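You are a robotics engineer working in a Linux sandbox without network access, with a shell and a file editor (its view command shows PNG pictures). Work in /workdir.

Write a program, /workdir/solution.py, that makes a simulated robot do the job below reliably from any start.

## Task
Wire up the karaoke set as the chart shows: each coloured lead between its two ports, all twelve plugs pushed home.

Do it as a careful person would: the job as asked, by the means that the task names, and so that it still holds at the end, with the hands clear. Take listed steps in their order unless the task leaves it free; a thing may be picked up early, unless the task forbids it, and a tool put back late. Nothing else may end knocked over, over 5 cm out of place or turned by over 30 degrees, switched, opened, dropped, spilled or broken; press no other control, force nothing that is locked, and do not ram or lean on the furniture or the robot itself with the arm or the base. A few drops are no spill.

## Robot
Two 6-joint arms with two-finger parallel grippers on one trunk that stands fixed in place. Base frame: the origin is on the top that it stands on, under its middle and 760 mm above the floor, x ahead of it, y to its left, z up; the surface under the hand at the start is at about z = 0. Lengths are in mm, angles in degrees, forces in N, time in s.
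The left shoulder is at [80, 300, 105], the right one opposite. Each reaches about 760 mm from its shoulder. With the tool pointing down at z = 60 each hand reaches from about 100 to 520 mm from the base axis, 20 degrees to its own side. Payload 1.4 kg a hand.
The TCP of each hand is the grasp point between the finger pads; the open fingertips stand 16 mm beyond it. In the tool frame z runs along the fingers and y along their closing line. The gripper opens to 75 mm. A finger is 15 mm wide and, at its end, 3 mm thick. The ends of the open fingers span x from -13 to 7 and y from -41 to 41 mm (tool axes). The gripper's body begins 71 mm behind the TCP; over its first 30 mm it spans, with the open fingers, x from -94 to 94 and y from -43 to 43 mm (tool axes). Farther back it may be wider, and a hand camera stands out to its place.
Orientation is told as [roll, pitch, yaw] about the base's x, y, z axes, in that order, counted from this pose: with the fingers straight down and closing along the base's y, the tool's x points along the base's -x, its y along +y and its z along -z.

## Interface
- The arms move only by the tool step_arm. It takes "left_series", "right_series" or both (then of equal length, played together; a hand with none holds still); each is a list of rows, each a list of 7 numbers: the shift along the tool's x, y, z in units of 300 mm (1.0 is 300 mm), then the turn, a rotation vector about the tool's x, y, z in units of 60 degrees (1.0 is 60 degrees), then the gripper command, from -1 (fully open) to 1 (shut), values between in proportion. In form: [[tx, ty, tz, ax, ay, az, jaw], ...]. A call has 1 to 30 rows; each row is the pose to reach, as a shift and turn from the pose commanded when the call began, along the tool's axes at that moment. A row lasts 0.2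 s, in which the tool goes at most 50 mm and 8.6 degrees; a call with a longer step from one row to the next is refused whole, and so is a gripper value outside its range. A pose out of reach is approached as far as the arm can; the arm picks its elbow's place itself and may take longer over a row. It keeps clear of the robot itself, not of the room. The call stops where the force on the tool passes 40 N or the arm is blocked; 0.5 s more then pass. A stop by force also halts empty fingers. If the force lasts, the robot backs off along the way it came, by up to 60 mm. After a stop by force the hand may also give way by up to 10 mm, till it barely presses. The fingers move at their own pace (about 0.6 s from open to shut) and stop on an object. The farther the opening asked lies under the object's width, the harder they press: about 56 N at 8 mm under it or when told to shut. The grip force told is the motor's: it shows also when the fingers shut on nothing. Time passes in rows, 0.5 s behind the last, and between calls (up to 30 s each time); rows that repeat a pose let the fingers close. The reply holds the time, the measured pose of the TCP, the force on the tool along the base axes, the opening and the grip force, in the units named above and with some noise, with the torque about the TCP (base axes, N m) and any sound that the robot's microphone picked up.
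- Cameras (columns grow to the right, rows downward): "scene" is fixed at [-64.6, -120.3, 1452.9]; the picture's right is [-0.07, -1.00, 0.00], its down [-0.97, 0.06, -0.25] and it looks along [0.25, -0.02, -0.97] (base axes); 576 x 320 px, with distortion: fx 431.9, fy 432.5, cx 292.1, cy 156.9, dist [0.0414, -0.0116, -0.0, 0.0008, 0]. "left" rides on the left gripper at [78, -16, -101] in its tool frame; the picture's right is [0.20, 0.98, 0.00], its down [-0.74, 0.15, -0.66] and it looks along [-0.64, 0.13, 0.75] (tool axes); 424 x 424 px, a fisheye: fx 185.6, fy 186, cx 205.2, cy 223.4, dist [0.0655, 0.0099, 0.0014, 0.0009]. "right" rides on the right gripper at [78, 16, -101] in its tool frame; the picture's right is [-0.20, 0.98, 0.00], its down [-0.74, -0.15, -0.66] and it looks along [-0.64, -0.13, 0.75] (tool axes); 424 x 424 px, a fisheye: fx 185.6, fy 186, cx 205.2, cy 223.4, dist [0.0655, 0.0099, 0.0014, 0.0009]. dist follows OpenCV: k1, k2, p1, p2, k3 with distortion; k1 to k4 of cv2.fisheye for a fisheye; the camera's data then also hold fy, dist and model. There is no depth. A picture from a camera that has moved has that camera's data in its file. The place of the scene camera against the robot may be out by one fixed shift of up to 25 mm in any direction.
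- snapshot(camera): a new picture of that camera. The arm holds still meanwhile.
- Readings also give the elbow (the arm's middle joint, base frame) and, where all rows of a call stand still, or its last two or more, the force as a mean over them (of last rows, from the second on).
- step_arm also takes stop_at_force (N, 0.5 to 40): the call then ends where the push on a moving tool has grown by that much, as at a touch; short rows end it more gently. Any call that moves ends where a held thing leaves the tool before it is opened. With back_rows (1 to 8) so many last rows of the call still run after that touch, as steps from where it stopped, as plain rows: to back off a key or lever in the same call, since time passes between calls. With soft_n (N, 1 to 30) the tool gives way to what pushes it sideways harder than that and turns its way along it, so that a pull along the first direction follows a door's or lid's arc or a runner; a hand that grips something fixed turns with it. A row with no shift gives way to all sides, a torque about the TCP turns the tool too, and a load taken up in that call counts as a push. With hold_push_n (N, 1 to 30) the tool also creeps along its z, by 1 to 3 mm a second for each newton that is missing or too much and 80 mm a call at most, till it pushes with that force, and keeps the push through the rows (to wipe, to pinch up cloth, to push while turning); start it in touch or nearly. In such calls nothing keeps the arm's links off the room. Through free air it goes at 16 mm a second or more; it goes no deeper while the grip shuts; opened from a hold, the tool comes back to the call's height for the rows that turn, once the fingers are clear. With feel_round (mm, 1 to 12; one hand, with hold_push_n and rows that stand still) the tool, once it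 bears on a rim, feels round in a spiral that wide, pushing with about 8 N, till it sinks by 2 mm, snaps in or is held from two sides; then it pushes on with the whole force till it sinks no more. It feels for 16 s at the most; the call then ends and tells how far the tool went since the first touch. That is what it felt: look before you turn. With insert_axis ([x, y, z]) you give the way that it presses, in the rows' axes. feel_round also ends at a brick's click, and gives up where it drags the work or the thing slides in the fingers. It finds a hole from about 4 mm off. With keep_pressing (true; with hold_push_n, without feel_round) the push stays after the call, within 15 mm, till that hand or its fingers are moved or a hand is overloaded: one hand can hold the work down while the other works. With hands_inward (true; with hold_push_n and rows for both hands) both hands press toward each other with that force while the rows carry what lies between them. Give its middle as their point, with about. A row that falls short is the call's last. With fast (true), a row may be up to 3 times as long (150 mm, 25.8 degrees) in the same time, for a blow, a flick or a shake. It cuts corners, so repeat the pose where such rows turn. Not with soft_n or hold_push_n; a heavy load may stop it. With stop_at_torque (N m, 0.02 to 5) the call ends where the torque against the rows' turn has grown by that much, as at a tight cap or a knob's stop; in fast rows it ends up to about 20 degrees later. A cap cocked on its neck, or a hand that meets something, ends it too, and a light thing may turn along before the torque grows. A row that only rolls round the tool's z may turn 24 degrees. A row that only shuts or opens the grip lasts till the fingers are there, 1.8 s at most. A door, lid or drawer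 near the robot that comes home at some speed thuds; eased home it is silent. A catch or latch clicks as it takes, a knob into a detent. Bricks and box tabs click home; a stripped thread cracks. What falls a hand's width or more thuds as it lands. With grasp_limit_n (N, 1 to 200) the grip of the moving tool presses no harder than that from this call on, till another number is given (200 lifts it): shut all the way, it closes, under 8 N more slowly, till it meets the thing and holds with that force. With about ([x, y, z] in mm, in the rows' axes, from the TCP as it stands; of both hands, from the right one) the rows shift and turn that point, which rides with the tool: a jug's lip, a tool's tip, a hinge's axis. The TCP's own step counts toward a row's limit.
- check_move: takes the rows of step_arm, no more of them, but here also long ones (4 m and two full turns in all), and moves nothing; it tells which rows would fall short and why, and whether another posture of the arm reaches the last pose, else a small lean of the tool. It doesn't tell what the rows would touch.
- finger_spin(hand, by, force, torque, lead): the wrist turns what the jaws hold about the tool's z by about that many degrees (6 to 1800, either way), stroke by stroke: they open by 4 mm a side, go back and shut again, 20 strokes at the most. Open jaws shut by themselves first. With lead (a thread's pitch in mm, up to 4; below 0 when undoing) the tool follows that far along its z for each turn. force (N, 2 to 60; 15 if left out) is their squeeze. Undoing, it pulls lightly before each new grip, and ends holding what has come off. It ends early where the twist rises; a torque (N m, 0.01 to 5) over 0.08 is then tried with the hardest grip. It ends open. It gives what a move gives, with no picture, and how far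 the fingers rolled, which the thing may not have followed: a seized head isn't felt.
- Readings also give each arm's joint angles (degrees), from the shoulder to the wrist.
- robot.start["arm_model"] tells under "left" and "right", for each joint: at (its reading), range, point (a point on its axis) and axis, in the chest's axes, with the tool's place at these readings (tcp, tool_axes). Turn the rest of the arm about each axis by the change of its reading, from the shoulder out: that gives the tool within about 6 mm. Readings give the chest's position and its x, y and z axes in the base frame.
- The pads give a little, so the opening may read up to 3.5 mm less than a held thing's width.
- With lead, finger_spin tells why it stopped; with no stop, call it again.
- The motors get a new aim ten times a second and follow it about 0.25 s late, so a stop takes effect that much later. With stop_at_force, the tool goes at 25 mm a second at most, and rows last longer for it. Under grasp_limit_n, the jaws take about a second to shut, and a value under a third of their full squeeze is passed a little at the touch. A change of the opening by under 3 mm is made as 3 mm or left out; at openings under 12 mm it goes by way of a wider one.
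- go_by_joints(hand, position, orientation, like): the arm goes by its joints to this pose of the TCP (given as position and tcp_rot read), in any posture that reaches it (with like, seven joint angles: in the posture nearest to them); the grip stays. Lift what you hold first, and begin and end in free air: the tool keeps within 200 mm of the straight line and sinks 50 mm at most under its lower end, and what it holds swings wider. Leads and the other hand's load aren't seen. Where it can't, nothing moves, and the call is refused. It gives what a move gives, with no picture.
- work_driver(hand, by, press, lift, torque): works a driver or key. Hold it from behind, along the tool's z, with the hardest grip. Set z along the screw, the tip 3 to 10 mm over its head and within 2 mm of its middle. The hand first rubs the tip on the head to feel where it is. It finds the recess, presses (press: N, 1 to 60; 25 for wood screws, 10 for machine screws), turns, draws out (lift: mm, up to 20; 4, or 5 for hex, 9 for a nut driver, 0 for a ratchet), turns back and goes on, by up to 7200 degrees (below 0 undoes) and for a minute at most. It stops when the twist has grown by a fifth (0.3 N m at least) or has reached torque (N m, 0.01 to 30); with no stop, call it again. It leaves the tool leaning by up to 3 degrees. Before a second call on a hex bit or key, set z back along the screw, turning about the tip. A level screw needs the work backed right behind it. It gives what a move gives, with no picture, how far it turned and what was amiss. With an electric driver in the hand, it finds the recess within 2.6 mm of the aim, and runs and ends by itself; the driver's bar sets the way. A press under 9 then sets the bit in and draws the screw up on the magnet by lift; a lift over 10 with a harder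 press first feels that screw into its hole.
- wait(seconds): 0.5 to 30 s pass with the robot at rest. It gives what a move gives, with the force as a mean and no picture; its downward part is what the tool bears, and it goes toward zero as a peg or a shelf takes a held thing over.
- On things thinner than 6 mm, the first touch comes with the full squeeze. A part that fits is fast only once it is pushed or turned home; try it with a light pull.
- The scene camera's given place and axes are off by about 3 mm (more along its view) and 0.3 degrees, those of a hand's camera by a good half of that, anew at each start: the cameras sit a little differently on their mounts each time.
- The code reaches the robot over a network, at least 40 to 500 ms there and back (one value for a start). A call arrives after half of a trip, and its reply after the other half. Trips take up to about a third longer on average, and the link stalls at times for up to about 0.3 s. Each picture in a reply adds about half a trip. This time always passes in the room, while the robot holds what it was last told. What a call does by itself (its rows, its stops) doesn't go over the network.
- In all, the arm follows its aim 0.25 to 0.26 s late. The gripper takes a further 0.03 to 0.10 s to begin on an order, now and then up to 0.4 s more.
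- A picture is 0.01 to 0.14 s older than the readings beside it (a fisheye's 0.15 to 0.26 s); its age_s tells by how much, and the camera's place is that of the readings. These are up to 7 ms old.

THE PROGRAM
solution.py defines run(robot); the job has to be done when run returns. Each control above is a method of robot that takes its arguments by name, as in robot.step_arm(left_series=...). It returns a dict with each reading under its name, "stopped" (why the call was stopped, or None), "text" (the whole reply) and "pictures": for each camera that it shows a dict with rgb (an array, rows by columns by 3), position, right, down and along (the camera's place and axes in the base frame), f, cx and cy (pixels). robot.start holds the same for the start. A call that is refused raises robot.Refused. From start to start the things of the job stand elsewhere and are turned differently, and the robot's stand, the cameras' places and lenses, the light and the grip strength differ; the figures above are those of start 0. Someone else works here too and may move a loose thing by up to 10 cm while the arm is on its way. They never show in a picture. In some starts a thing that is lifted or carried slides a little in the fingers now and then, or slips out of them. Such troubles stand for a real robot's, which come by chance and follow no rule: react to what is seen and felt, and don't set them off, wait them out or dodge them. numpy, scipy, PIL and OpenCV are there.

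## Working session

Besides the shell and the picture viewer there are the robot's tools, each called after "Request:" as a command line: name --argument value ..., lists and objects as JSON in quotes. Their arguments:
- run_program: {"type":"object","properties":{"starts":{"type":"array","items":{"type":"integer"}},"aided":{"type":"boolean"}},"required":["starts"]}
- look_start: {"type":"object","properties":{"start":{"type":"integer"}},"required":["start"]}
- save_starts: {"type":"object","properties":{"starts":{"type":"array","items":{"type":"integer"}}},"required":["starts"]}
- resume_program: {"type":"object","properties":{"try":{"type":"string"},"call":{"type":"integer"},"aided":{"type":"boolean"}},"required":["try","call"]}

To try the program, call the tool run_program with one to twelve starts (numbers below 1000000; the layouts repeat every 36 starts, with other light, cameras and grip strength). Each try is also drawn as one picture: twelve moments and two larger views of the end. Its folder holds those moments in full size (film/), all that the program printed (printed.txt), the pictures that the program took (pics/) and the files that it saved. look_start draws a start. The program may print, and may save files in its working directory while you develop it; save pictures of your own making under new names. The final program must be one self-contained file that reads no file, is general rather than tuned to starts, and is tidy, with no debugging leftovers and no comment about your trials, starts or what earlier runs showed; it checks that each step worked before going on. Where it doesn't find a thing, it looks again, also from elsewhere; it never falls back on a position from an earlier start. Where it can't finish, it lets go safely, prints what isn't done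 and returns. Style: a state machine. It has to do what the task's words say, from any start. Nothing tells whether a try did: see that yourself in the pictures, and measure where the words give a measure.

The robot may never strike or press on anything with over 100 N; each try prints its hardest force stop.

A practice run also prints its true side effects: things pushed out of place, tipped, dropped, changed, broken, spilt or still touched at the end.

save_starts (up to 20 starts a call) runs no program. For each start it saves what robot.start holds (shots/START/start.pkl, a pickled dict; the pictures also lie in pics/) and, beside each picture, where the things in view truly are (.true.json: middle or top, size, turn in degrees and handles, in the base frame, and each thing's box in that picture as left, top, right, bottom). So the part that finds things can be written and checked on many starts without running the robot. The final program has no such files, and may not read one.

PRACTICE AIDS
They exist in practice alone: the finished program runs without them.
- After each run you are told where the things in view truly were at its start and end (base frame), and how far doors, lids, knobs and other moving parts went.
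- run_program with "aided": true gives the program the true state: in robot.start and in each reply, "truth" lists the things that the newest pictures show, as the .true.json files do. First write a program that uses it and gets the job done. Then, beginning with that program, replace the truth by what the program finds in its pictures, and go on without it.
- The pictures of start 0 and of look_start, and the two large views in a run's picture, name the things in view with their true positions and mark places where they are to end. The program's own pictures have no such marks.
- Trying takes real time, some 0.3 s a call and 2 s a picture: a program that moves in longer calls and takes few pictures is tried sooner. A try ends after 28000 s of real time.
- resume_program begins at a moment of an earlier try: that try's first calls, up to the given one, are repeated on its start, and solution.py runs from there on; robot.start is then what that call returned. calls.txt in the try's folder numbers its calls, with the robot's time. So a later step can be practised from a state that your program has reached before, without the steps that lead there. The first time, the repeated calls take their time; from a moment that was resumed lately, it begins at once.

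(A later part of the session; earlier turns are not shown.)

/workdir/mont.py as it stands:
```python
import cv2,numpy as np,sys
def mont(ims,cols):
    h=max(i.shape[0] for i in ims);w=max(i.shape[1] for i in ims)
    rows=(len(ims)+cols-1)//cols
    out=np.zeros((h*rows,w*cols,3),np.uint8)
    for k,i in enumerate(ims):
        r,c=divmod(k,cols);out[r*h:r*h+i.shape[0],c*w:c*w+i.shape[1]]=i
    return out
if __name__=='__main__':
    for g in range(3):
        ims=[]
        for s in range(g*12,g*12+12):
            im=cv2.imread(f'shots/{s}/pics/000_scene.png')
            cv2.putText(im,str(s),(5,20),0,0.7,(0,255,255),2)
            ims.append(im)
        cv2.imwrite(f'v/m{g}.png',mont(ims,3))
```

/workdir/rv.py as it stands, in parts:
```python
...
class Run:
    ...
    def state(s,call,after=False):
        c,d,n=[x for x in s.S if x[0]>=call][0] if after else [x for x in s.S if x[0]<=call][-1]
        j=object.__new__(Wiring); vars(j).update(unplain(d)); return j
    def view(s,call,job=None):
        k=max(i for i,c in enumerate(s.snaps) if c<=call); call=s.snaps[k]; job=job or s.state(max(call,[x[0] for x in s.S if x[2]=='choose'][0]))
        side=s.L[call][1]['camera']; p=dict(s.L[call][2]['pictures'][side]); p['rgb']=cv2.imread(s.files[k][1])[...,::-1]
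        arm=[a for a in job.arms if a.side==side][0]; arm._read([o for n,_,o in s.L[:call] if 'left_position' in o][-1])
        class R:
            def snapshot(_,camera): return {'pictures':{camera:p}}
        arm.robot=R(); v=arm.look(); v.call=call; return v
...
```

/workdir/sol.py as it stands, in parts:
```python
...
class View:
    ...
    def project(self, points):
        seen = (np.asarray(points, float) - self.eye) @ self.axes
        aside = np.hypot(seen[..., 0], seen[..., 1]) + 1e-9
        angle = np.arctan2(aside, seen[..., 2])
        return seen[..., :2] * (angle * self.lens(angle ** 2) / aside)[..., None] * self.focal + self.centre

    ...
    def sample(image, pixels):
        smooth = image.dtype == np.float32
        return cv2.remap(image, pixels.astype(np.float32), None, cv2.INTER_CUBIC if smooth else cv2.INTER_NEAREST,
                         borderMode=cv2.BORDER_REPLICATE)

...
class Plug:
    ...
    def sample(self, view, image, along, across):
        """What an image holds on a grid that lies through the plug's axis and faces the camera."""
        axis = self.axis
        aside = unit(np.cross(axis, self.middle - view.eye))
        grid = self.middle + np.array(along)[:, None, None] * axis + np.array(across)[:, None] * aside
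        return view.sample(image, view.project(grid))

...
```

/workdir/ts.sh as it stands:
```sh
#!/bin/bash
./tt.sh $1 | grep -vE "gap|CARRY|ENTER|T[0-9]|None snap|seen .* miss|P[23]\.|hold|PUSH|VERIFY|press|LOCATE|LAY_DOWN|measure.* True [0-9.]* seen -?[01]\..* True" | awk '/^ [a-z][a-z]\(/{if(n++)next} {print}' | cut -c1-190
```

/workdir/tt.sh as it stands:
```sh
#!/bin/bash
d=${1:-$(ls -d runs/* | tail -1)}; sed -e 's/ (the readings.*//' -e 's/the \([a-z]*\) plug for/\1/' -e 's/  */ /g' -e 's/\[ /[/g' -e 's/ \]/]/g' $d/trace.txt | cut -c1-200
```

```bash
cd /workdir && ./ts.sh runs/040_start39; ./tt.sh runs/040_start79 | grep -E "MAKE_ROOM|press|LEFT\(" | cut -c1-150
```

```text
 0 SURVEY None None
 34 LEFT(438,235,-0.1) MICS(407,77,-0.3) MIXER(359,-149,0.3) MUSIC(502,-322,2.0) RIGHT(443,-527,0.3) 
 bl(213,317,9) ye(281,282,3) gr(239,247,-1) gr(244,-19,0) ye(282,-74,-1) bl(291,-116,9) or(240,-193,-1) re(258,-239,-5) pu(262,-270,-8) pu(232,-537,-6) re(260,-595,-6) or(244,-634,1)
 34 MAKE_ROOM purple MUSIC L right
 54 LEFT(438,235,-0.1) MICS(407,77,-0.3) MIXER(359,-149,0.3) MUSIC(516,-335,11.0) RIGHT(443,-527,0.3) 
 54 MAKE_ROOM purple MUSIC L right
 74 LEFT(438,235,-0.1) MICS(407,77,-0.3) MIXER(359,-149,0.3) MUSIC(532,-346,18.9) RIGHT(443,-527,0.3) 
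 74 MAKE_ROOM purple MUSIC L right
 94 LEFT(438,235,-0.1) MICS(407,77,-0.3) MIXER(359,-149,0.3) MUSIC(544,-350,24.0) RIGHT(443,-527,0.3) 
 94 MAKE_ROOM purple MUSIC L right
 98 LEFT(438,235,-0.1) MICS(407,77,-0.3) MIXER(359,-149,0.3) MUSIC(543,-347,23.9) RIGHT(443,-527,0.3) 
 102 PICK yellow MIXER MIC 1 right tilt 46 0 8.0 [280.4 -73.9 7.8 -0.2 -0.2] spot None
 148 PICK blue MIXER OUT L right tilt 46 0 8.0 [290.9 -117.4 7.5 0.1 11.1] spot None
 192 PICK green MIXER MIC 2 right tilt 46 0 8.0 [272.8 -27.4 7.8 0.6 10.6] spot None
 288 PICK orange MIXER OUT R right tilt 20 0 0 [240. -193.2 7.3 -0.2 0.6] spot [325. -325.2]
 319 PICK red MIXER MUSIC R right tilt 20 0 0 [257.1 -240.8 5.3 -1.1 -5.1] spot [295. -192.8]
 337 PICK red MIXER MUSIC R right tilt 46 0 8.0 [293.2 -196.5 5.6 -0.8 2.3] spot None
 375 PICK purple MIXER MUSIC L right tilt 46 0 8.0 [268.2 -262.3 6.3 0.2 -24.8] spot None
 415 TROUBLE no way to lay orange MIXER OUT R elsewhere
 415 RECOVER orange MIXER OUT R right
 420 PICK purple MUSIC L right tilt 46 0 8.0 [241.1 -474.9 5.9 -0.4 -52.4] spot None
 467 PICK green MICS B left tilt 42 0 8.0 [231.4 165.4 6.3 -2.1 46.3] spot None
 513 PICK red MUSIC R right tilt 46 -14 8.0 [242.7 -544.6 5.6 -0.5 -26.] spot None
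 556 PICK yellow MICS A left tilt 42 0 8.0 [279.2 276.5 6.8 -2.2 12.5] spot None
 602 PICK orange RIGHT IN right tilt 46 0 8.0 [241.7 -626.1 6.5 -1.6 -38.1] spot None
 642 note RIGHT True [445.7 -531. 27.8 4.6] [444. -530.8 28.7 -0.1 -0.6 3.]
 792 PICK blue LEFT IN left tilt -15 0 0 [211.5 316.6 7.5 -0.1 -0.5] spot [310. 328.6]
 810 PICK blue LEFT IN left tilt 46 0 8.0 [311.3 328.6 7.3 -0.1 -1.4] spot None
 821 note LEFT True [438.1 234.6 30. -0.1] [432.7 236.8 31.7 0.4 1.8 1.3]
 855 TROUBLE no way to lay orange MIXER OUT R elsewhere
 855 RECOVER orange MIXER OUT R right
 917 PICK orange MIXER OUT R right tilt -30 0 -7 [303.6 -254.2 8.3 -0. -125.4] spot [310. -410.2]
 925 TROUBLE no clear way for the right hand to [321. -410. 62.]
 925 RECOVER orange MIXER OUT R right
 925 TROUBLE no clear way for the right hand to [321. -410. 62.]
 928 SEARCH orange MIXER OUT R right
 958 LEFT(437,239,-1.7) MICS(408,78,0.2) MIXER(359,-150,-0.0) MUSIC(543,-348,22.9) RIGHT(444,-531,3.0) 
 
 958 SEARCH orange MIXER OUT R left
 975 LEFT(437,239,-1.7) MICS(408,78,0.2) MIXER(359,-150,-0.0) MUSIC(543,-348,22.9) RIGHT(444,-531,3.0) 
 985 PICK orange MIXER OUT R right tilt 0 0 0 [300.3 -254. 13.8 -2.2 -110.2] spot [370. -338.]
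1003 PICK orange MIXER OUT R right tilt 46 0 8.0 [341. -317.5 6.5 -2.6 -34.3] spot None
1014 note MIXER True [358.8 -150. 30.2 -0.] [357.3 -162.9 27.6 -0.4 3.4 5.6]
1079 FINISH orange RIGHT IN right
1082 LEFT(437,237,-1.8) MICS(407,76,0.1) MIXER(356,-161,4.5) MUSIC(543,-348,23.5) RIGHT(443,-532,2.5) 
 
1082 real time 3350
 34 LEFT(444,532,-1.4) MICS(441,372,-0.4) MIXER(347,153,-1.3) MUSIC(500,-10,12.9) RIGHT(444,-233,-4.0) 
 70 LEFT(444,532,-1.4) MICS(441,372,-0.4) MIXER(347,153,-1.3) MUSIC(500,-10,12.9) RIGHT(444,-233,-4.0) 
 73 LEFT(444,532,-1.4) MICS(441,372,-0.4) MIXER(347,153,-1.3) MUSIC(500,-10,12.9) RIGHT(444,-233,-4.0) 
 75 MAKE_ROOM purple MUSIC L right
 85 press 3.0 [503.8 -71.7 42.4] [-3.2 -1.1 -2.8] box [501.5 -8.1 13.9] f [-4. -1. 1.]
 86 press 3.5 [503.9 -71.4 40.4] [-5.3 -0.6 -6.2] box [501.5 -8.1 13.9] f [-2. -0. 0.]
 87 press 4.3 [506.5 -72.4 43.2] [-5.2 -1. -5.8] box [501.5 -8.1 13.9] f [-5. -1. 0.]
 88 press 5.1 [511.7 -72.7 45.8] [-2.5 -1.1 -4.1] box [501.5 -8.1 13.9] f [-5. -1. 1.]
 89 press 5.5 [516.7 -73.5 48.9] [0.2 -1.9 -0.7] box [501.5 -8.1 13.9] f [-5. -2. 1.]
 90 press 5.5 [519.7 -74.3 45.8] [1.1 -3.5 -1.9] box [501.5 -8.1 13.9] f [-5. -1. -0.]
 91 press 5.5 [520.2 -73. 45.5] [-0.5 -3.2 -1.9] box [501.5 -8.1 13.9] f [-7. -1. 0.]
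 92 press 5.7 [523.2 -73.5 46.2] [0.2 -3.7 -1.] box [501.5 -8.1 13.9] f [-5. -2. -0.]
 93 press 5.8 [526.4 -74.4 46.5] [1.1 -4.9 -0.2] box [501.5 -8.1 13.9] f [-5. -3. 1.]
 94 press 5.8 [527.7 -73.1 45.8] [2.6 -4.4 -0.3] box [501.5 -8.1 13.9] f [-5. -2. 0.]
 95 LEFT(444,532,-1.4) MICS(441,372,-0.4) MIXER(347,153,-1.3) MUSIC(516,-17,22.8) RIGHT(444,-233,-4.0) 
 95 MAKE_ROOM purple MUSIC L right
 105 press 3.0 [529.8 -79.6 43.9] [-2.3 -1.3 -1.4] box [518.7 -16.8 21.3] f [-5. -2. 1.]
 106 press 3.4 [530.5 -80.4 40.2] [-3.9 -2.3 -5.7] box [518.7 -16.8 21.3] f [-3. -0. -1.]
 107 press 4.1 [531.9 -80.2 41.7] [-4.7 -2.5 -6.8] box [518.7 -16.8 21.3] f [-4. -2. -1.]
 108 press 4.9 [537.9 -79.9 47.9] [-1.1 -2.4 -2.3] box [518.7 -16.8 21.3] f [-5. -2. 1.]
 109 press 5.1 [541.9 -80.4 49.1] [0.7 -3.5 0.1] box [518.7 -16.8 21.3] f [-7. -3. 1.]
 110 press 5.2 [544. -78.6 46.6] [0.8 -3. -0.4] box [518.7 -16.8 21.3] f [-6. -3. -1.]
 111 press 5.3 [547.4 -79.1 46.9] [2. -3.9 0.6] box [518.7 -16.8 21.3] f [-5. -2. 0.]
 112 press 5.2 [548.9 -78.8 46.2] [1.4 -4.5 0.6] box [518.7 -16.8 21.3] f [-7. -4. 1.]
 113 press 5.3 [550.5 -78.7 45.] [0.8 -5. -0.1] box [518.7 -16.8 21.3] f [-4. -3. 1.]
 114 press 5.4 [551.3 -78.8 44.8] [1.8 -5.4 -0.4] box [518.7 -16.8 21.3] f [-6. -4. -0.]
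 115 LEFT(444,532,-1.4) MICS(441,372,-0.4) MIXER(347,153,-1.3) MUSIC(534,-24,30.2) RIGHT(444,-233,-4.0) 
 115 MAKE_ROOM purple MUSIC L right
 125 press 3.0 [552.9 -82.4 44.2] [-1.6 -0.6 -0.7] box [534.9 -22.2 28.9] f [-3. -1. 0.]
 126 press 3.3 [552.8 -82.4 42.4] [-3.4 -0.7 -2.9] box [534.9 -22.2 28.9] f [-4. -2. -0.]
 127 press 3.8 [553.9 -83.5 43.4] [-4.1 -1.8 -3.2] box [534.9 -22.2 28.9] f [-4. -2. 0.]
 128 press 4.4 [555.2 -83.9 42.5] [-4.3 -2.5 -4.9] box [534.9 -22.2 28.9] f [-6. -3. 0.]
 129 press 5.2 [559.5 -82.8 47.6] [-1.6 -1.9 -0.9] box [534.9 -22.2 28.9] f [-4. -3. 0.]
 130 press 5.5 [562. -81.9 47.5] [-0.4 -1.8 0.3] box [534.9 -22.2 28.9] f [-3. -3. 0.]
 131 press 5.7 [564.5 -82.7 46.3] [0.8 -3.3 0.4] box [534.9 -22.2 28.9] f [-4. -2. -0.]
 132 press 5.8 [566.3 -80.9 47.2] [1.6 -2.8 1.9] box [534.9 -22.2 28.9] f [-3. -4. 1.]
 133 press 5.8 [568.4 -80.6 46.3] [2.3 -3.3 2.1] box [534.9 -22.2 28.9] f [-6. -4. -0.]
 134 press 5.8 [567.7 -79.7 45.] [2. -3.1 1.6] box [534.9 -22.2 28.9] f [-4. -3. -1.]
 135 LEFT(444,532,-1.4) MICS(441,372,-0.4) MIXER(347,153,-1.3) MUSIC(546,-25,34.9) RIGHT(444,-233,-4.0) 
 135 MAKE_ROOM purple MUSIC L right
 139 LEFT(444,532,-1.4) MICS(441,372,-0.4) MIXER(347,153,-1.3) MUSIC(542,-25,34.8) RIGHT(444,-233,-4.0) 
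 925 LEFT(442,535,-2.1) MICS(441,374,-1.1) MIXER(345,151,-0.9) MUSIC(543,-24,35.2) RIGHT(446,-234,-2.3) 
```

```bash
cd /workdir && cat > t33.py <<'EOF'
from rv import *
import sys
# orthographic table views of snapshots: t33.py RUN ymid calls...
R=Run(sys.argv[1]); ym=float(sys.argv[2]); ims=[]
for c in map(int,sys.argv[3:]):
    j=R.state(c); v=R.view(c,j); S=1.05
    X,Y=np.meshgrid(np.arange(460,100,-1/S),np.arange(ym+200,ym-200,-1/S),indexing='ij')
    uv=v.project(np.dstack([X,Y,X*0+5])); im=np.uint8(255*np.clip(v.sample(v.rgb,uv)[...,::-1]/230,0,1)**.8).copy()
    for p in j.loose:
        a=np.array([p.middle-16*p.axis,p.tip]); q=np.column_stack([(ym+200-a[:,1])*S,(460-a[:,0])*S]).astype(int); cv2.arrowedLine(im,tuple(map(int,q[0])),tuple(map(int,q[1])),(255,255,255),1,cv2.LINE_AA)
    cv2.putText(im,str(v.call),(4,16),0,.55,(0,255,255),1); ims.append(im)
cv2.imwrite('v/a.png',mont(ims,3))
EOF
./tt.sh runs/040_start39 | awk '$1>=230 && $1<=420' | grep -E "LOCATE|PICK|LAY|VERIFY"; python t33.py 040_start39 -300 240 306 337 375 415 855
```

```text
 234 VERIFY green MIXER MIC 2 right
 238 LOCATE orange MIXER OUT R right
 288 PICK orange MIXER OUT R right tilt 20 0 0 [240. -193.2 7.3 -0.2 0.6] spot [325. -325.2]
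 296 LAY_DOWN orange MIXER OUT R right
 302 LOCATE red MIXER MUSIC R right
 319 PICK red MIXER MUSIC R right tilt 20 0 0 [257.1 -240.8 5.3 -1.1 -5.1] spot [295. -192.8]
 327 LAY_DOWN red MIXER MUSIC R right
 333 LOCATE red MIXER MUSIC R right
 337 PICK red MIXER MUSIC R right tilt 46 0 8.0 [293.2 -196.5 5.6 -0.8 2.3] spot None
 367 VERIFY red MIXER MUSIC R right
 371 LOCATE purple MIXER MUSIC L right
 375 PICK purple MIXER MUSIC L right tilt 46 0 8.0 [268.2 -262.3 6.3 0.2 -24.8] spot None
 405 VERIFY purple MIXER MUSIC L right
 409 LOCATE orange MIXER OUT R right
 412 LOCATE orange MIXER OUT R right
 416 LOCATE purple MUSIC L right
 420 PICK purple MUSIC L right tilt 46 0 8.0 [241.1 -474.9 5.9 -0.4 -52.4] spot None
```

View /workdir/v/a.png

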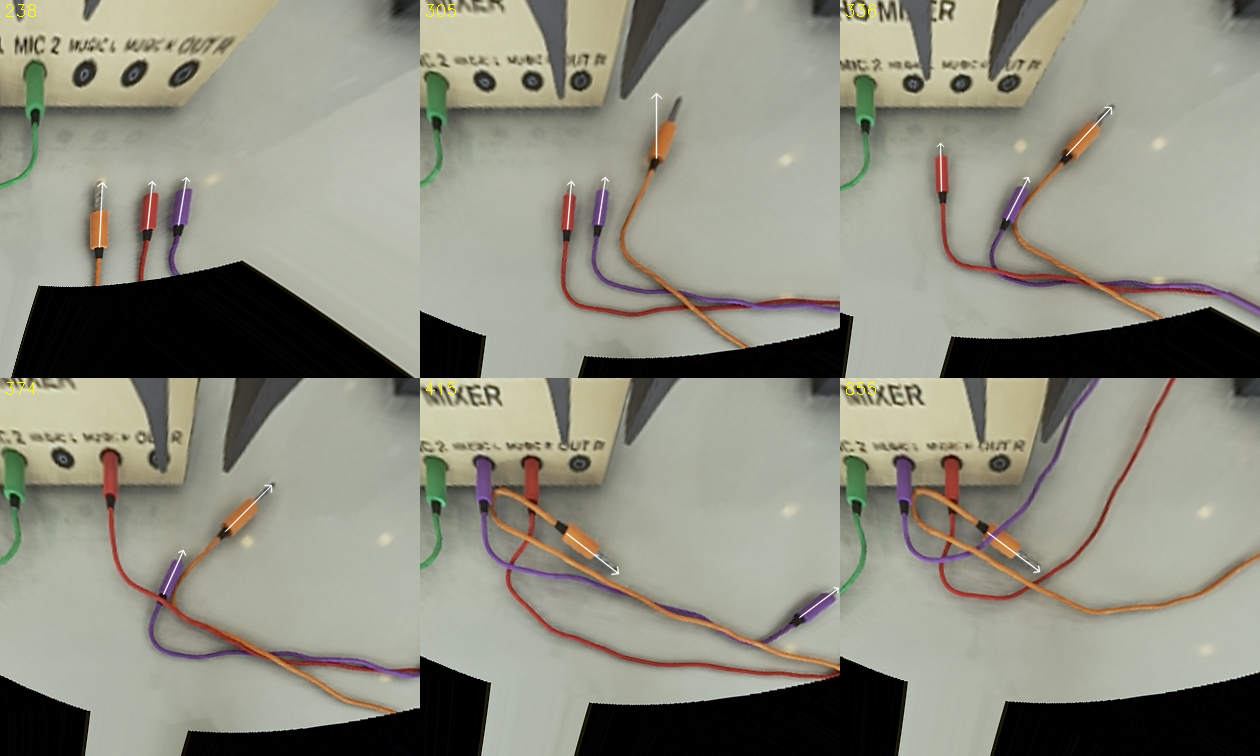

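```bash
cd /workdir && ./tt.sh runs/040_start37 | grep -n "green MIXER" | head -30; ./tt.sh runs/040_start37 | awk '/PICK green MIXER/{f=1} f&&n++<95' | cut -c1-130
```

```text
49: 104 LOCATE green MIXER MIC 2 right
50: 114 PICK green MIXER MIC 2 right tilt 20 0 0 [308.4 -42.2 7.2 -0.9 0.8] spot [295. -6.2]
52: 122 LAY_DOWN green MIXER MIC 2 right
82: 174 LOCATE green MIXER MIC 2 right
83: 178 PICK green MIXER MIC 2 right tilt 46 0 8.0 [298.4 -13.6 6.6 -2.8 17.5] spot None
85: 186 CARRY green MIXER MIC 2 right
87: 192 ENTER green MIXER MIC 2 right
94: 201 PUSH green MIXER MIC 2 right
101: 207 BACK_OFF green MIXER MIC 2 right
106: 210 ENTER green MIXER MIC 2 right
113: 219 PUSH green MIXER MIC 2 right
120: 225 BACK_OFF green MIXER MIC 2 right
125: 228 ENTER green MIXER MIC 2 right
133: 239 PUSH green MIXER MIC 2 right
140: 245 BACK_OFF green MIXER MIC 2 right
145: 248 ENTER green MIXER MIC 2 right
152: 257 PUSH green MIXER MIC 2 right
159: 263 BACK_OFF green MIXER MIC 2 right
160: 263 TROUBLE green MIXER MIC 2 did not find its hole
161: 263 RECOVER green MIXER MIC 2 right
164: 265 LAY_DOWN green MIXER MIC 2 right
411: 712 LOCATE green MIXER MIC 2 right
412: 716 PICK green MIXER MIC 2 right tilt 46 0 8.0 [295.7 -23.4 7.2 -0.9 50.2] spot None
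414: 724 CARRY green MIXER MIC 2 right
416: 730 ENTER green MIXER MIC 2 right
423: 739 PUSH green MIXER MIC 2 right
434: 752 VERIFY green MIXER MIC 2 right
438: 756 TROUBLE green MIXER MIC 2 is not in its port
439: 756 RECOVER green MIXER MIC 2 right
440: 757 SEARCH green MIXER MIC 2 right
 114 PICK green MIXER MIC 2 right tilt 20 0 0 [308.4 -42.2 7.2 -0.9 0.8] spot [295. -6.2]
 121 hold [9.2 -0.6 -9.8 23.6 0.] 13.9 f [-1. -0. 3.]
 122 LAY_DOWN green MIXER MIC 2 right
 128 LOCATE blue MIXER OUT L right
 132 PICK blue MIXER OUT L right tilt 46 0 8.0 [280.8 -117.2 8.3 1.4 -3.] spot None
 139 hold [16.5 -0.6 -7.6 -2.5 0.] 14.0 f [-2. -1. 3.]
 140 CARRY blue MIXER OUT L right
 146 gap 14.1 side 0.6 up -21.0 box [354.2 -142.8 29.5 0.3] held [-0.4 -8. -2.7 -0.] f [-0. -0. 2.]
 146 ENTER blue MIXER OUT L right
 148 gap 6.7 side 0.7 up -0.3 box [353.9 -142.9 29.1 0.2] held [-0.5 -7.8 -2.4 -0.] f [-0. 0. 0.]
 150 gap 2.9 side -0.8 up -1.1 box [354.2 -142.8 29.3 0.2] held [-0.4 -7.5 -2.3 -0.] f [-1. -2. -1.]
 152 gap -2.7 side 0.5 up -0.3 box [354.5 -143.1 28.7 0.1] held [-0.5 -7.5 -1.4 -0.] f [0. 0. -1.]
 153 P2.0 > -6.1 side 0.9 up -1.6 f [-0. 0. -0.]
 154 gap -5.8 side 0.7 up -1.4 box [354.6 -143.4 29.1 0.] held [-0.6 -7.7 -1. -0.] f [-0. 0. -0.]
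 155 P3.5 > -10.5 side 1.2 up -0.8 f [1. 1. -3.]
 155 PUSH blue MIXER OUT L right
 156 T6.0 > -17.5 side 2.0 up -1.3 f [-2. 3. -2.]
 157 seen 17.0 miss 1.1 [355. -144.5 -0.] True
 158 T6.0 > -23.4 side 0.8 up -0.5 f [-2. 4. -2.]
 159 seen 22.9 miss 1.2 [355.4 -144.7 -0.2] True
 160 T6.0 > -24.9 side 1.0 up -0.6 f [-4. 3. -1.]
 161 seen 24.7 miss 1.1 [355.5 -144.7 -0.2] True
 162 T6.0 > -28.4 side 0.9 up -0.1 f [-4. 2. -1.]
 163 seen 28.4 miss 0.8 [355.5 -144.8 -0.2] True
 164 T6.0 > -32.1 side 0.9 up -0.4 f [-3. 3. -1.]
 165 seen 31.8 miss 0.9 [355.7 -144.8 -0.3] True
 166 ! None snap []
 166 T6.0 > -34.4 side 1.1 up -0.2 f [-5. 2. -1.]
 167 T6.0 > -34.6 side 1.0 up 0.4 f [-6. 3. 0.]
 170 VERIFY blue MIXER OUT L right
 174 measure OUT L True 0.0 seen 0.1 sharp 0.22 True [356.6 -146.2 -0.1]
 174 measure MIC 1 True 0.0 seen -0.5 sharp 0.10 True [356.6 -146.2 -0.1]
 174 LOCATE green MIXER MIC 2 right
 178 PICK green MIXER MIC 2 right tilt 46 0 8.0 [298.4 -13.6 6.6 -2.8 17.5] spot None
 185 hold [16.4 -0.6 -5. -1.9 0.] 13.9 f [0. -0. 2.]
 186 CARRY green MIXER MIC 2 right
 192 gap 14.0 side -1.5 up -23.0 box [354.9 -144.8 29.7 0.1] held [-0.2 -3.2 -1.9 0.] f [-0. 1. 1.]
 192 ENTER green MIXER MIC 2 right
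 194 gap 6.2 side 0.1 up -0.1 box [354.8 -144.1 29.3 0.1] held [-0.6 -3.3 -1.9 -0.] f [-0. 0. -0.]
 196 gap 3.2 side -0.4 up -0.2 box [355.2 -144.5 29. 0.1] held [-0.6 -3.3 -1.9 0.] f [0. -0. 0.]
 198 gap -2.2 side -0.1 up -1.0 box [355.3 -144.5 28.8 0.] held [-0.3 -3.4 -1.9 -0.] f [-0. 1. 0.]
 199 P2.0 > -3.3 side 1.0 up -0.6 f [-1. 0. -0.]
 200 gap -3.2 side 1.0 up -0.4 box [355.4 -145. 29. -0.1] held [-0.8 -3.3 -1.9 -0.] f [-1. 0. -0.]
 201 P3.5 > -3.7 side 1.3 up -0.6 f [-4. 0. -1.]
 201 PUSH green MIXER MIC 2 right
 202 T6.0 > -4.1 side 1.9 up -0.6 f [-6. 2. 0.]
 203 seen 3.5 miss 1.2 [355.9 -145.7 -0.2] True
 204 T6.0 > -3.9 side 1.3 up 1.3 f [-5. 3. 0.]
 205 seen 3.8 miss 1.5 [356. -145.8 -0.3] True
 206 T6.0 > -3.8 side 1.5 up 1.4 f [-7. 1. -0.]
 207 seen 3.7 miss 2.2 [356.1 -145.7 -0.3] True
 207 BACK_OFF green MIXER MIC 2 right
 208 T0.0 > 14.1 side 2.5 up 2.0 f [1. 2. -1.]
 209 seen -12.6 miss 4.0 [354.7 -144.3 0.1] True
 210 seen -12.6 miss 4.1 [354.6 -144.3 0.1] True
 210 gap 12.6 side 3.5 up 1.2 box [354.6 -144.3 29.2 0.1] held [-0.5 -3.1 -1.9 -0.] f [1. 2. -1.]
 210 ENTER green MIXER MIC 2 right
 212 gap 6.5 side 0.5 up 0.6 box [354.9 -143.8 28.9 0.1] held [-0.3 -3.4 -1.9 -0.] f [1. 1. -0.]
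 214 gap 3.9 side 0.9 up 1.1 box [355.2 -144.7 29.2 -0.] held [-0.5 -3. -1.9 -0.] f [-1. 0. -1.]
 216 gap -2.9 side 0.5 up 0.0 box [354.6 -143.5 28.9 0.2] held [-0.3 -3.3 -1.9 0.] f [0. -1. 0.]
 217 P2.0 > -4.2 side 0.5 up -1.7 f [-3. 1. 1.]
 218 gap -3.5 side -1.1 up -1.6 box [355.2 -145. 28.9 -0.] held [-0.3 -3.3 -1.9 0.] f [-3. 1. 1.]
 219 P3.5 > -3.9 side -0.8 up -1.2 f [-2. 1. -0.]
 219 PUSH green MIXER MIC 2 right
 220 T6.0 > -4.6 side -0.5 up -1.6 f [-4. 4. -1.]
 221 seen 3.6 miss 1.6 [356.1 -145.9 -0.2] True
 222 T6.0 > -3.8 side -1.3 up -0.3 f [-4. 3. 0.]
 223 seen 3.8 miss 1.2 [356.1 -145.8 -0.3] True
 224 T6.0 > -4.0 side -0.9 up 0.3 f [-6. 2. 1.]
 225 seen 3.9 miss 1.1 [356.1 -145.8 -0.3] True
 225 BACK_OFF green MIXER MIC 2 right
 226 T0.0 > 14.1 side -1.7 up -1.9 f [0. 3. 0.]
 227 seen -13.0 miss 2.4 [355.2 -144.7 -0.] True
 228 seen -13.0 miss 2.5 [355.2 -144.8 -0.] True
 228 gap 13.0 side -0.5 up -2.5 box [355.2 -144.8 29.4 -0.] held [-0.5 -3.1 -1.9 -0.] f [0. 3. 0.]
 228 ENTER green MIXER MIC 2 right
 230 gap 5.8 side 1.3 up -1.5 box [355. -144.1 28.9 0.1] held [-0.5 -3.8 -1.9 -0.] f [-0. 1. -1.]
 232 gap 2.4 side -1.6 up -2.5 box [355.2 -144.6 28.8 -0.] held [-0.5 -3.6 -1.9 -0.] f [-0. 1. 0.]
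 234 gap 3.1 side 0.4 up -1.2 box [355.1 -144.5 29.1 -0.] held [-0.3 -3.1 -1.9 -0.] f [-0. 2. 0.]
 236 gap -3.0 side 0.6 up -1.8 box [354.7 -143.3 28.8 0.2] held [-0.2 -3.4 -1.9 -0.] f [1. 1. -1.]
 237 P2.0 > -4.5 side 0.8 up -3.4 f [-2. 0. 0.]
 238 gap -3.7 side -0.5 up -2.9 box [355.4 -145. 29.1 -0.] held [-0.5 -3.5 -1.9 -0.] f [-2. 0. 0.]
 239 P3.5 > -4.2 side 0.0 up -2.8 f [-5. 1. 1.]
 239 PUSH green MIXER MIC 2 right
 240 T6.0 > -4.6 side 0.2 up -3.2 f [-5. 1. 0.]
 241 seen 3.8 miss 2.4 [356.1 -145.7 -0.3] True
 242 T6.0 > -3.7 side -0.3 up -1.7 f [-6. 2. 0.]
 243 seen 3.7 miss 1.8 [356.2 -145.7 -0.3] True
 244 T6.0 > -3.8 side -0.2 up -1.7 f [-6. 1. 0.]
 245 seen 3.7 miss 1.7 [356.2 -145.7 -0.3] True
 245 BACK_OFF green MIXER MIC 2 right
 246 T0.0 > 13.6 side -1.6 up -3.0 f [0. 3. 0.]
 247 seen -12.2 miss 3.6 [354.9 -144.7 0.1] True
 248 seen -12.1 miss 3.6 [354.9 -144.7 0.1] True
 248 gap 12.1 side -0.5 up -3.8 box [354.9 -144.7 29.4 0.1] held [-0.7 -3.3 -1.9 -0.] f [0. 3. 0.]
```

```bash
cd /workdir && ls && wc -l src/*.py && cat src/00_head.py src/10_geometry.py src/20_view.py
```

```text
ba18.pkl
boxes.pkl
build.sh
cam.py
chk.py
col.py
data.py
dev.py
devlog.py
dv.py
e1.py
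e2.py
e3.py
e4.py
e5.py
e6.py
e7.py
e8.py
ed.py
fitfont.py
h3.py
kin.py
m18.py
mk.sh
mm.py
mont.py
o1.txt
o2.txt
obs_005_start18.pkl
obs_005_start25.pkl
obs_005_start9.pkl
old
open_left.npy
open_right.npy
ortho.py
ov.py
pics
pitch.pkl
pu.sh
q.py
runs
rv.py
sharp.py
shots
sol.py
solution.py
src
st.py
st032.pkl
start0
t1.py
t10.py
t11.py
t12.py
t13.py
t14.py
t15.py
t16.py
t17.py
t18.py
t19.py
t2.py
t20.py
t21.py
t22.py
t23.py
t24.py
t25.py
t26.py
t27.py
t28.py
t29.py
t3.py
t30.py
t31.py
t32.py
t33.py
t4.py
t5.py
t6.py
t7.py
t8.py
t9.py
tex.pkl
tex.py
tm.py
ts.sh
tt.sh
up.py
v
vis0.py
x1.py
xarm.py
xd2.py
xdo.py
xh.py
xlib.py
    9 src/00_head.py
   68 src/10_geometry.py
   92 src/20_view.py
  340 src/30_faces.py
  268 src/40_plugs.py
  215 src/50_arm.py
  133 src/60_room.py
  635 src/70_job.py
 1760 total
"""Wires up the karaoke set."""
import copy
import math
from itertools import islice, product

import cv2
import numpy as np
from scipy.spatial.transform import Rotation

# ---------------------------------------------------------------- geometry

UP = np.array([0.0, 0.0, 1.0])
TOOL_DOWN = np.diag([-1.0, 1.0, -1.0])


def unit(vector):
    return vector / np.linalg.norm(vector, axis=-1, keepdims=True)


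def turn(degrees):
    """The rotation matrix of a rotation vector."""
    return Rotation.from_rotvec(np.array(degrees, float), degrees=True).as_matrix()


def turn_of(matrix):
    """The rotation vector of a rotation matrix."""
    return Rotation.from_matrix(matrix).as_rotvec(degrees=True)


def tool_axes(tilt, yaw):
    """Axes of a tool that faces along yaw, its fingers swung forward by tilt."""
    return turn([0, 0, yaw]) @ turn([0, -tilt, 0]) @ TOOL_DOWN


def heading(yaw):
    return np.array([math.cos(math.radians(yaw)), math.sin(math.radians(yaw)), 0.0])


def yaw_of(vector):
    return math.degrees(math.atan2(vector[1], vector[0]))


def between(corners, count=5):
    """The corners of a convex body together with points on all lines between them."""
    corners = np.array(corners, float)
    share = np.linspace(0, 1, count)[:, None, None, None]
    return (corners[:, None] * share + corners[None] * (1 - share)).reshape(-1, 3)


def disc(radius):
    return cv2.getStructuringElement(cv2.MORPH_ELLIPSE, (2 * radius + 1, 2 * radius + 1))


def peak_offset(before, top, after):
    """Where a parabola through three samples peaks, counted from the middle one."""
    return (before - after) / min(2 * (before - 2 * top + after), -1e-9)


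def robust_fit(misfit, prior, start):
    """Minimises |misfit(x)|^2 + |prior(x)|^2, discounting outliers among the misfits.

    Returns x, its covariance and the misfits that remain."""
    x = np.array(start, float)
    steps = 1e-3 * np.eye(len(x))
    for scale in (12, 6, 3, 2, 2, 2):
        def stacked(at):
            return np.concatenate([misfit(at), prior(at)])

        rest, values = misfit(x), stacked(x)
        weight = np.ones(len(values))
        weight[:len(rest)] = 1 / (1 + (rest / scale) ** 2)
        slope = np.array([stacked(x + step) - values for step in steps]).T / 1e-3
        covariance = np.linalg.inv(slope.T @ (weight[:, None] * slope))
        x -= covariance @ slope.T @ (weight * values)
    return x, covariance, misfit(x)


# ---------------------------------------------------------------- pictures

TABLE_TONE = np.array([140.0, 143.0, 128.0])
HUES = {"red": 3, "orange": 24, "yellow": 46, "green": 127, "blue": 220, "purple": 275}
LEAST_SATURATION = {"red": 0.45, "orange": 0.5, "yellow": 0.5, "green": 0.28, "blue": 0.38, "purple": 0.22}
COLOURS = list(HUES)
FINGER_PARTS = [
    [(5, 0, 17.5), (5, 3, 17.5), (-7, 0, 16), (-7, 3, 16), (4, 0, -7), (4, 9, -7), (-24, 0, -7), (-24, 4, -7)],
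    [(4, 0, -7), (4, 9, -7), (-24, 0, -7), (-24, 4, -7), (5, 3, -52), (5, 25, -52), (-45, 0, -34),
     (-45, 8, -34), (5, 26, -68), (-60, 0, -45)],
]


class View:
    """A hand camera's picture, placed where the arm's readings say that it was taken."""

    def __init__(self, picture, position, axes, opening):
        self.tool_position, self.tool_axes = position, axes
        self.eye = np.array(picture["position"], float)
        left, _, right = np.linalg.svd(np.array([picture[name] for name in ("right", "down", "along")], float).T)
        self.axes = left @ right
        self.focal = np.array([picture["f"], picture["fy"]])
        self.centre = np.array([picture["cx"], picture["cy"]])
        self.lens = np.poly1d([*picture["dist"][::-1], 1.0])
        rgb = np.asarray(picture["rgb"], np.float32)
        pixels = np.dstack(np.meshgrid(np.arange(rgb.shape[1]), np.arange(rgb.shape[0])))
        self.hidden = self._gripper_mask(pixels, opening)
        self.rgb = self._balanced(rgb, pixels)
        self.grey = self.rgb.mean(axis=2)
        self.colour = self._colour_labels()

    def shift(self, position, axes):
        """Places the picture anew, given a better pose of the tool."""
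        swing = axes @ self.tool_axes.T
        self.eye, self.axes = position + swing @ (self.eye - self.tool_position), swing @ self.axes
        self.tool_position, self.tool_axes = position, axes

    def project(self, points):
        seen = (np.asarray(points, float) - self.eye) @ self.axes
        aside = np.hypot(seen[..., 0], seen[..., 1]) + 1e-9
        angle = np.arctan2(aside, seen[..., 2])
        return seen[..., :2] * (angle * self.lens(angle ** 2) / aside)[..., None] * self.focal + self.centre

    def ray(self, pixels):
        flat = (np.asarray(pixels, float) - self.centre) / self.focal
        radius = np.hypot(flat[..., 0], flat[..., 1]) + 1e-9
        angles = np.linspace(0, 1.8, 2000)
        angle = np.interp(radius, angles * self.lens(angles ** 2), angles)
        seen = np.concatenate([flat * (np.sin(angle) / radius)[..., None], np.cos(angle)[..., None]], axis=-1)
        return seen @ self.axes.T

    @staticmethod
    def sample(image, pixels):
        smooth = image.dtype == np.float32
        return cv2.remap(image, pixels.astype(np.float32), None, cv2.INTER_CUBIC if smooth else cv2.INTER_NEAREST,
                         borderMode=cv2.BORDER_REPLICATE)

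    def cover(self, mask, corners):
        """Paints the outline of a convex body into mask."""
        outline = cv2.convexHull(np.int32(np.round(self.project(between(corners)) * 8)))
        cv2.fillConvexPoly(mask, outline, 1, cv2.LINE_8, 3)

    def _gripper_mask(self, pixels, opening):
        """Marks the pixels that show the hand itself or lie outside the lens's circle."""
        mask = np.uint8(np.linalg.norm(pixels - self.centre, axis=2) > 1.21 * self.focal[0])
        mask[[0, -1]] = mask[:, [0, -1]] = 1
        half = max(38, opening / 2 + 20)
        parts = [(np.array(part) + [0, opening / 2, 0]) * [1, side, 1] for part in FINGER_PARTS for side in (1, -1)]
        parts.append(list(product((2, -94), (half, -half), (-65, -85))))
        parts.append(list(product((-14, -74), (32, -32), (-80, -220))))
        for part in parts:
            self.cover(mask, self.tool_position + np.array(part) @ self.tool_axes.T)
        return cv2.dilate(mask, disc(2))

    def _balanced(self, rgb, pixels):
        """Takes out the camera's brightness and colour cast, going by the table top."""
        thinned = np.s_[::4, ::4]
        table = (self.ray(pixels[thinned])[..., 2] < -0.6) & (self.hidden[thinned] == 0)
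        tones = rgb[thinned][table]
        tones = tones[tones.sum(axis=1) > 0.6 * np.percentile(tones.sum(axis=1), 70)]
        return rgb * np.float32(TABLE_TONE / np.maximum(np.median(tones, axis=0), 1))

    def _colour_labels(self):
        """Per pixel, 1 + the index of the lead colour that it shows, or 0."""
        hue, saturation, value = cv2.split(cv2.cvtColor(cv2.GaussianBlur(self.rgb, (0, 0), 0.6), cv2.COLOR_RGB2HSV))
        off = np.abs((hue[..., None] - np.float32(list(HUES.values())) + 180) % 360 - 180)
        nearest = off.argmin(axis=2)
        needed = np.array([LEAST_SATURATION[colour] for colour in COLOURS])[nearest]
        vivid = (saturation > needed) & (saturation * value > 18) & (off.min(axis=2) < 30)
        return np.uint8(np.where(vivid, nearest + 1, 0))
```

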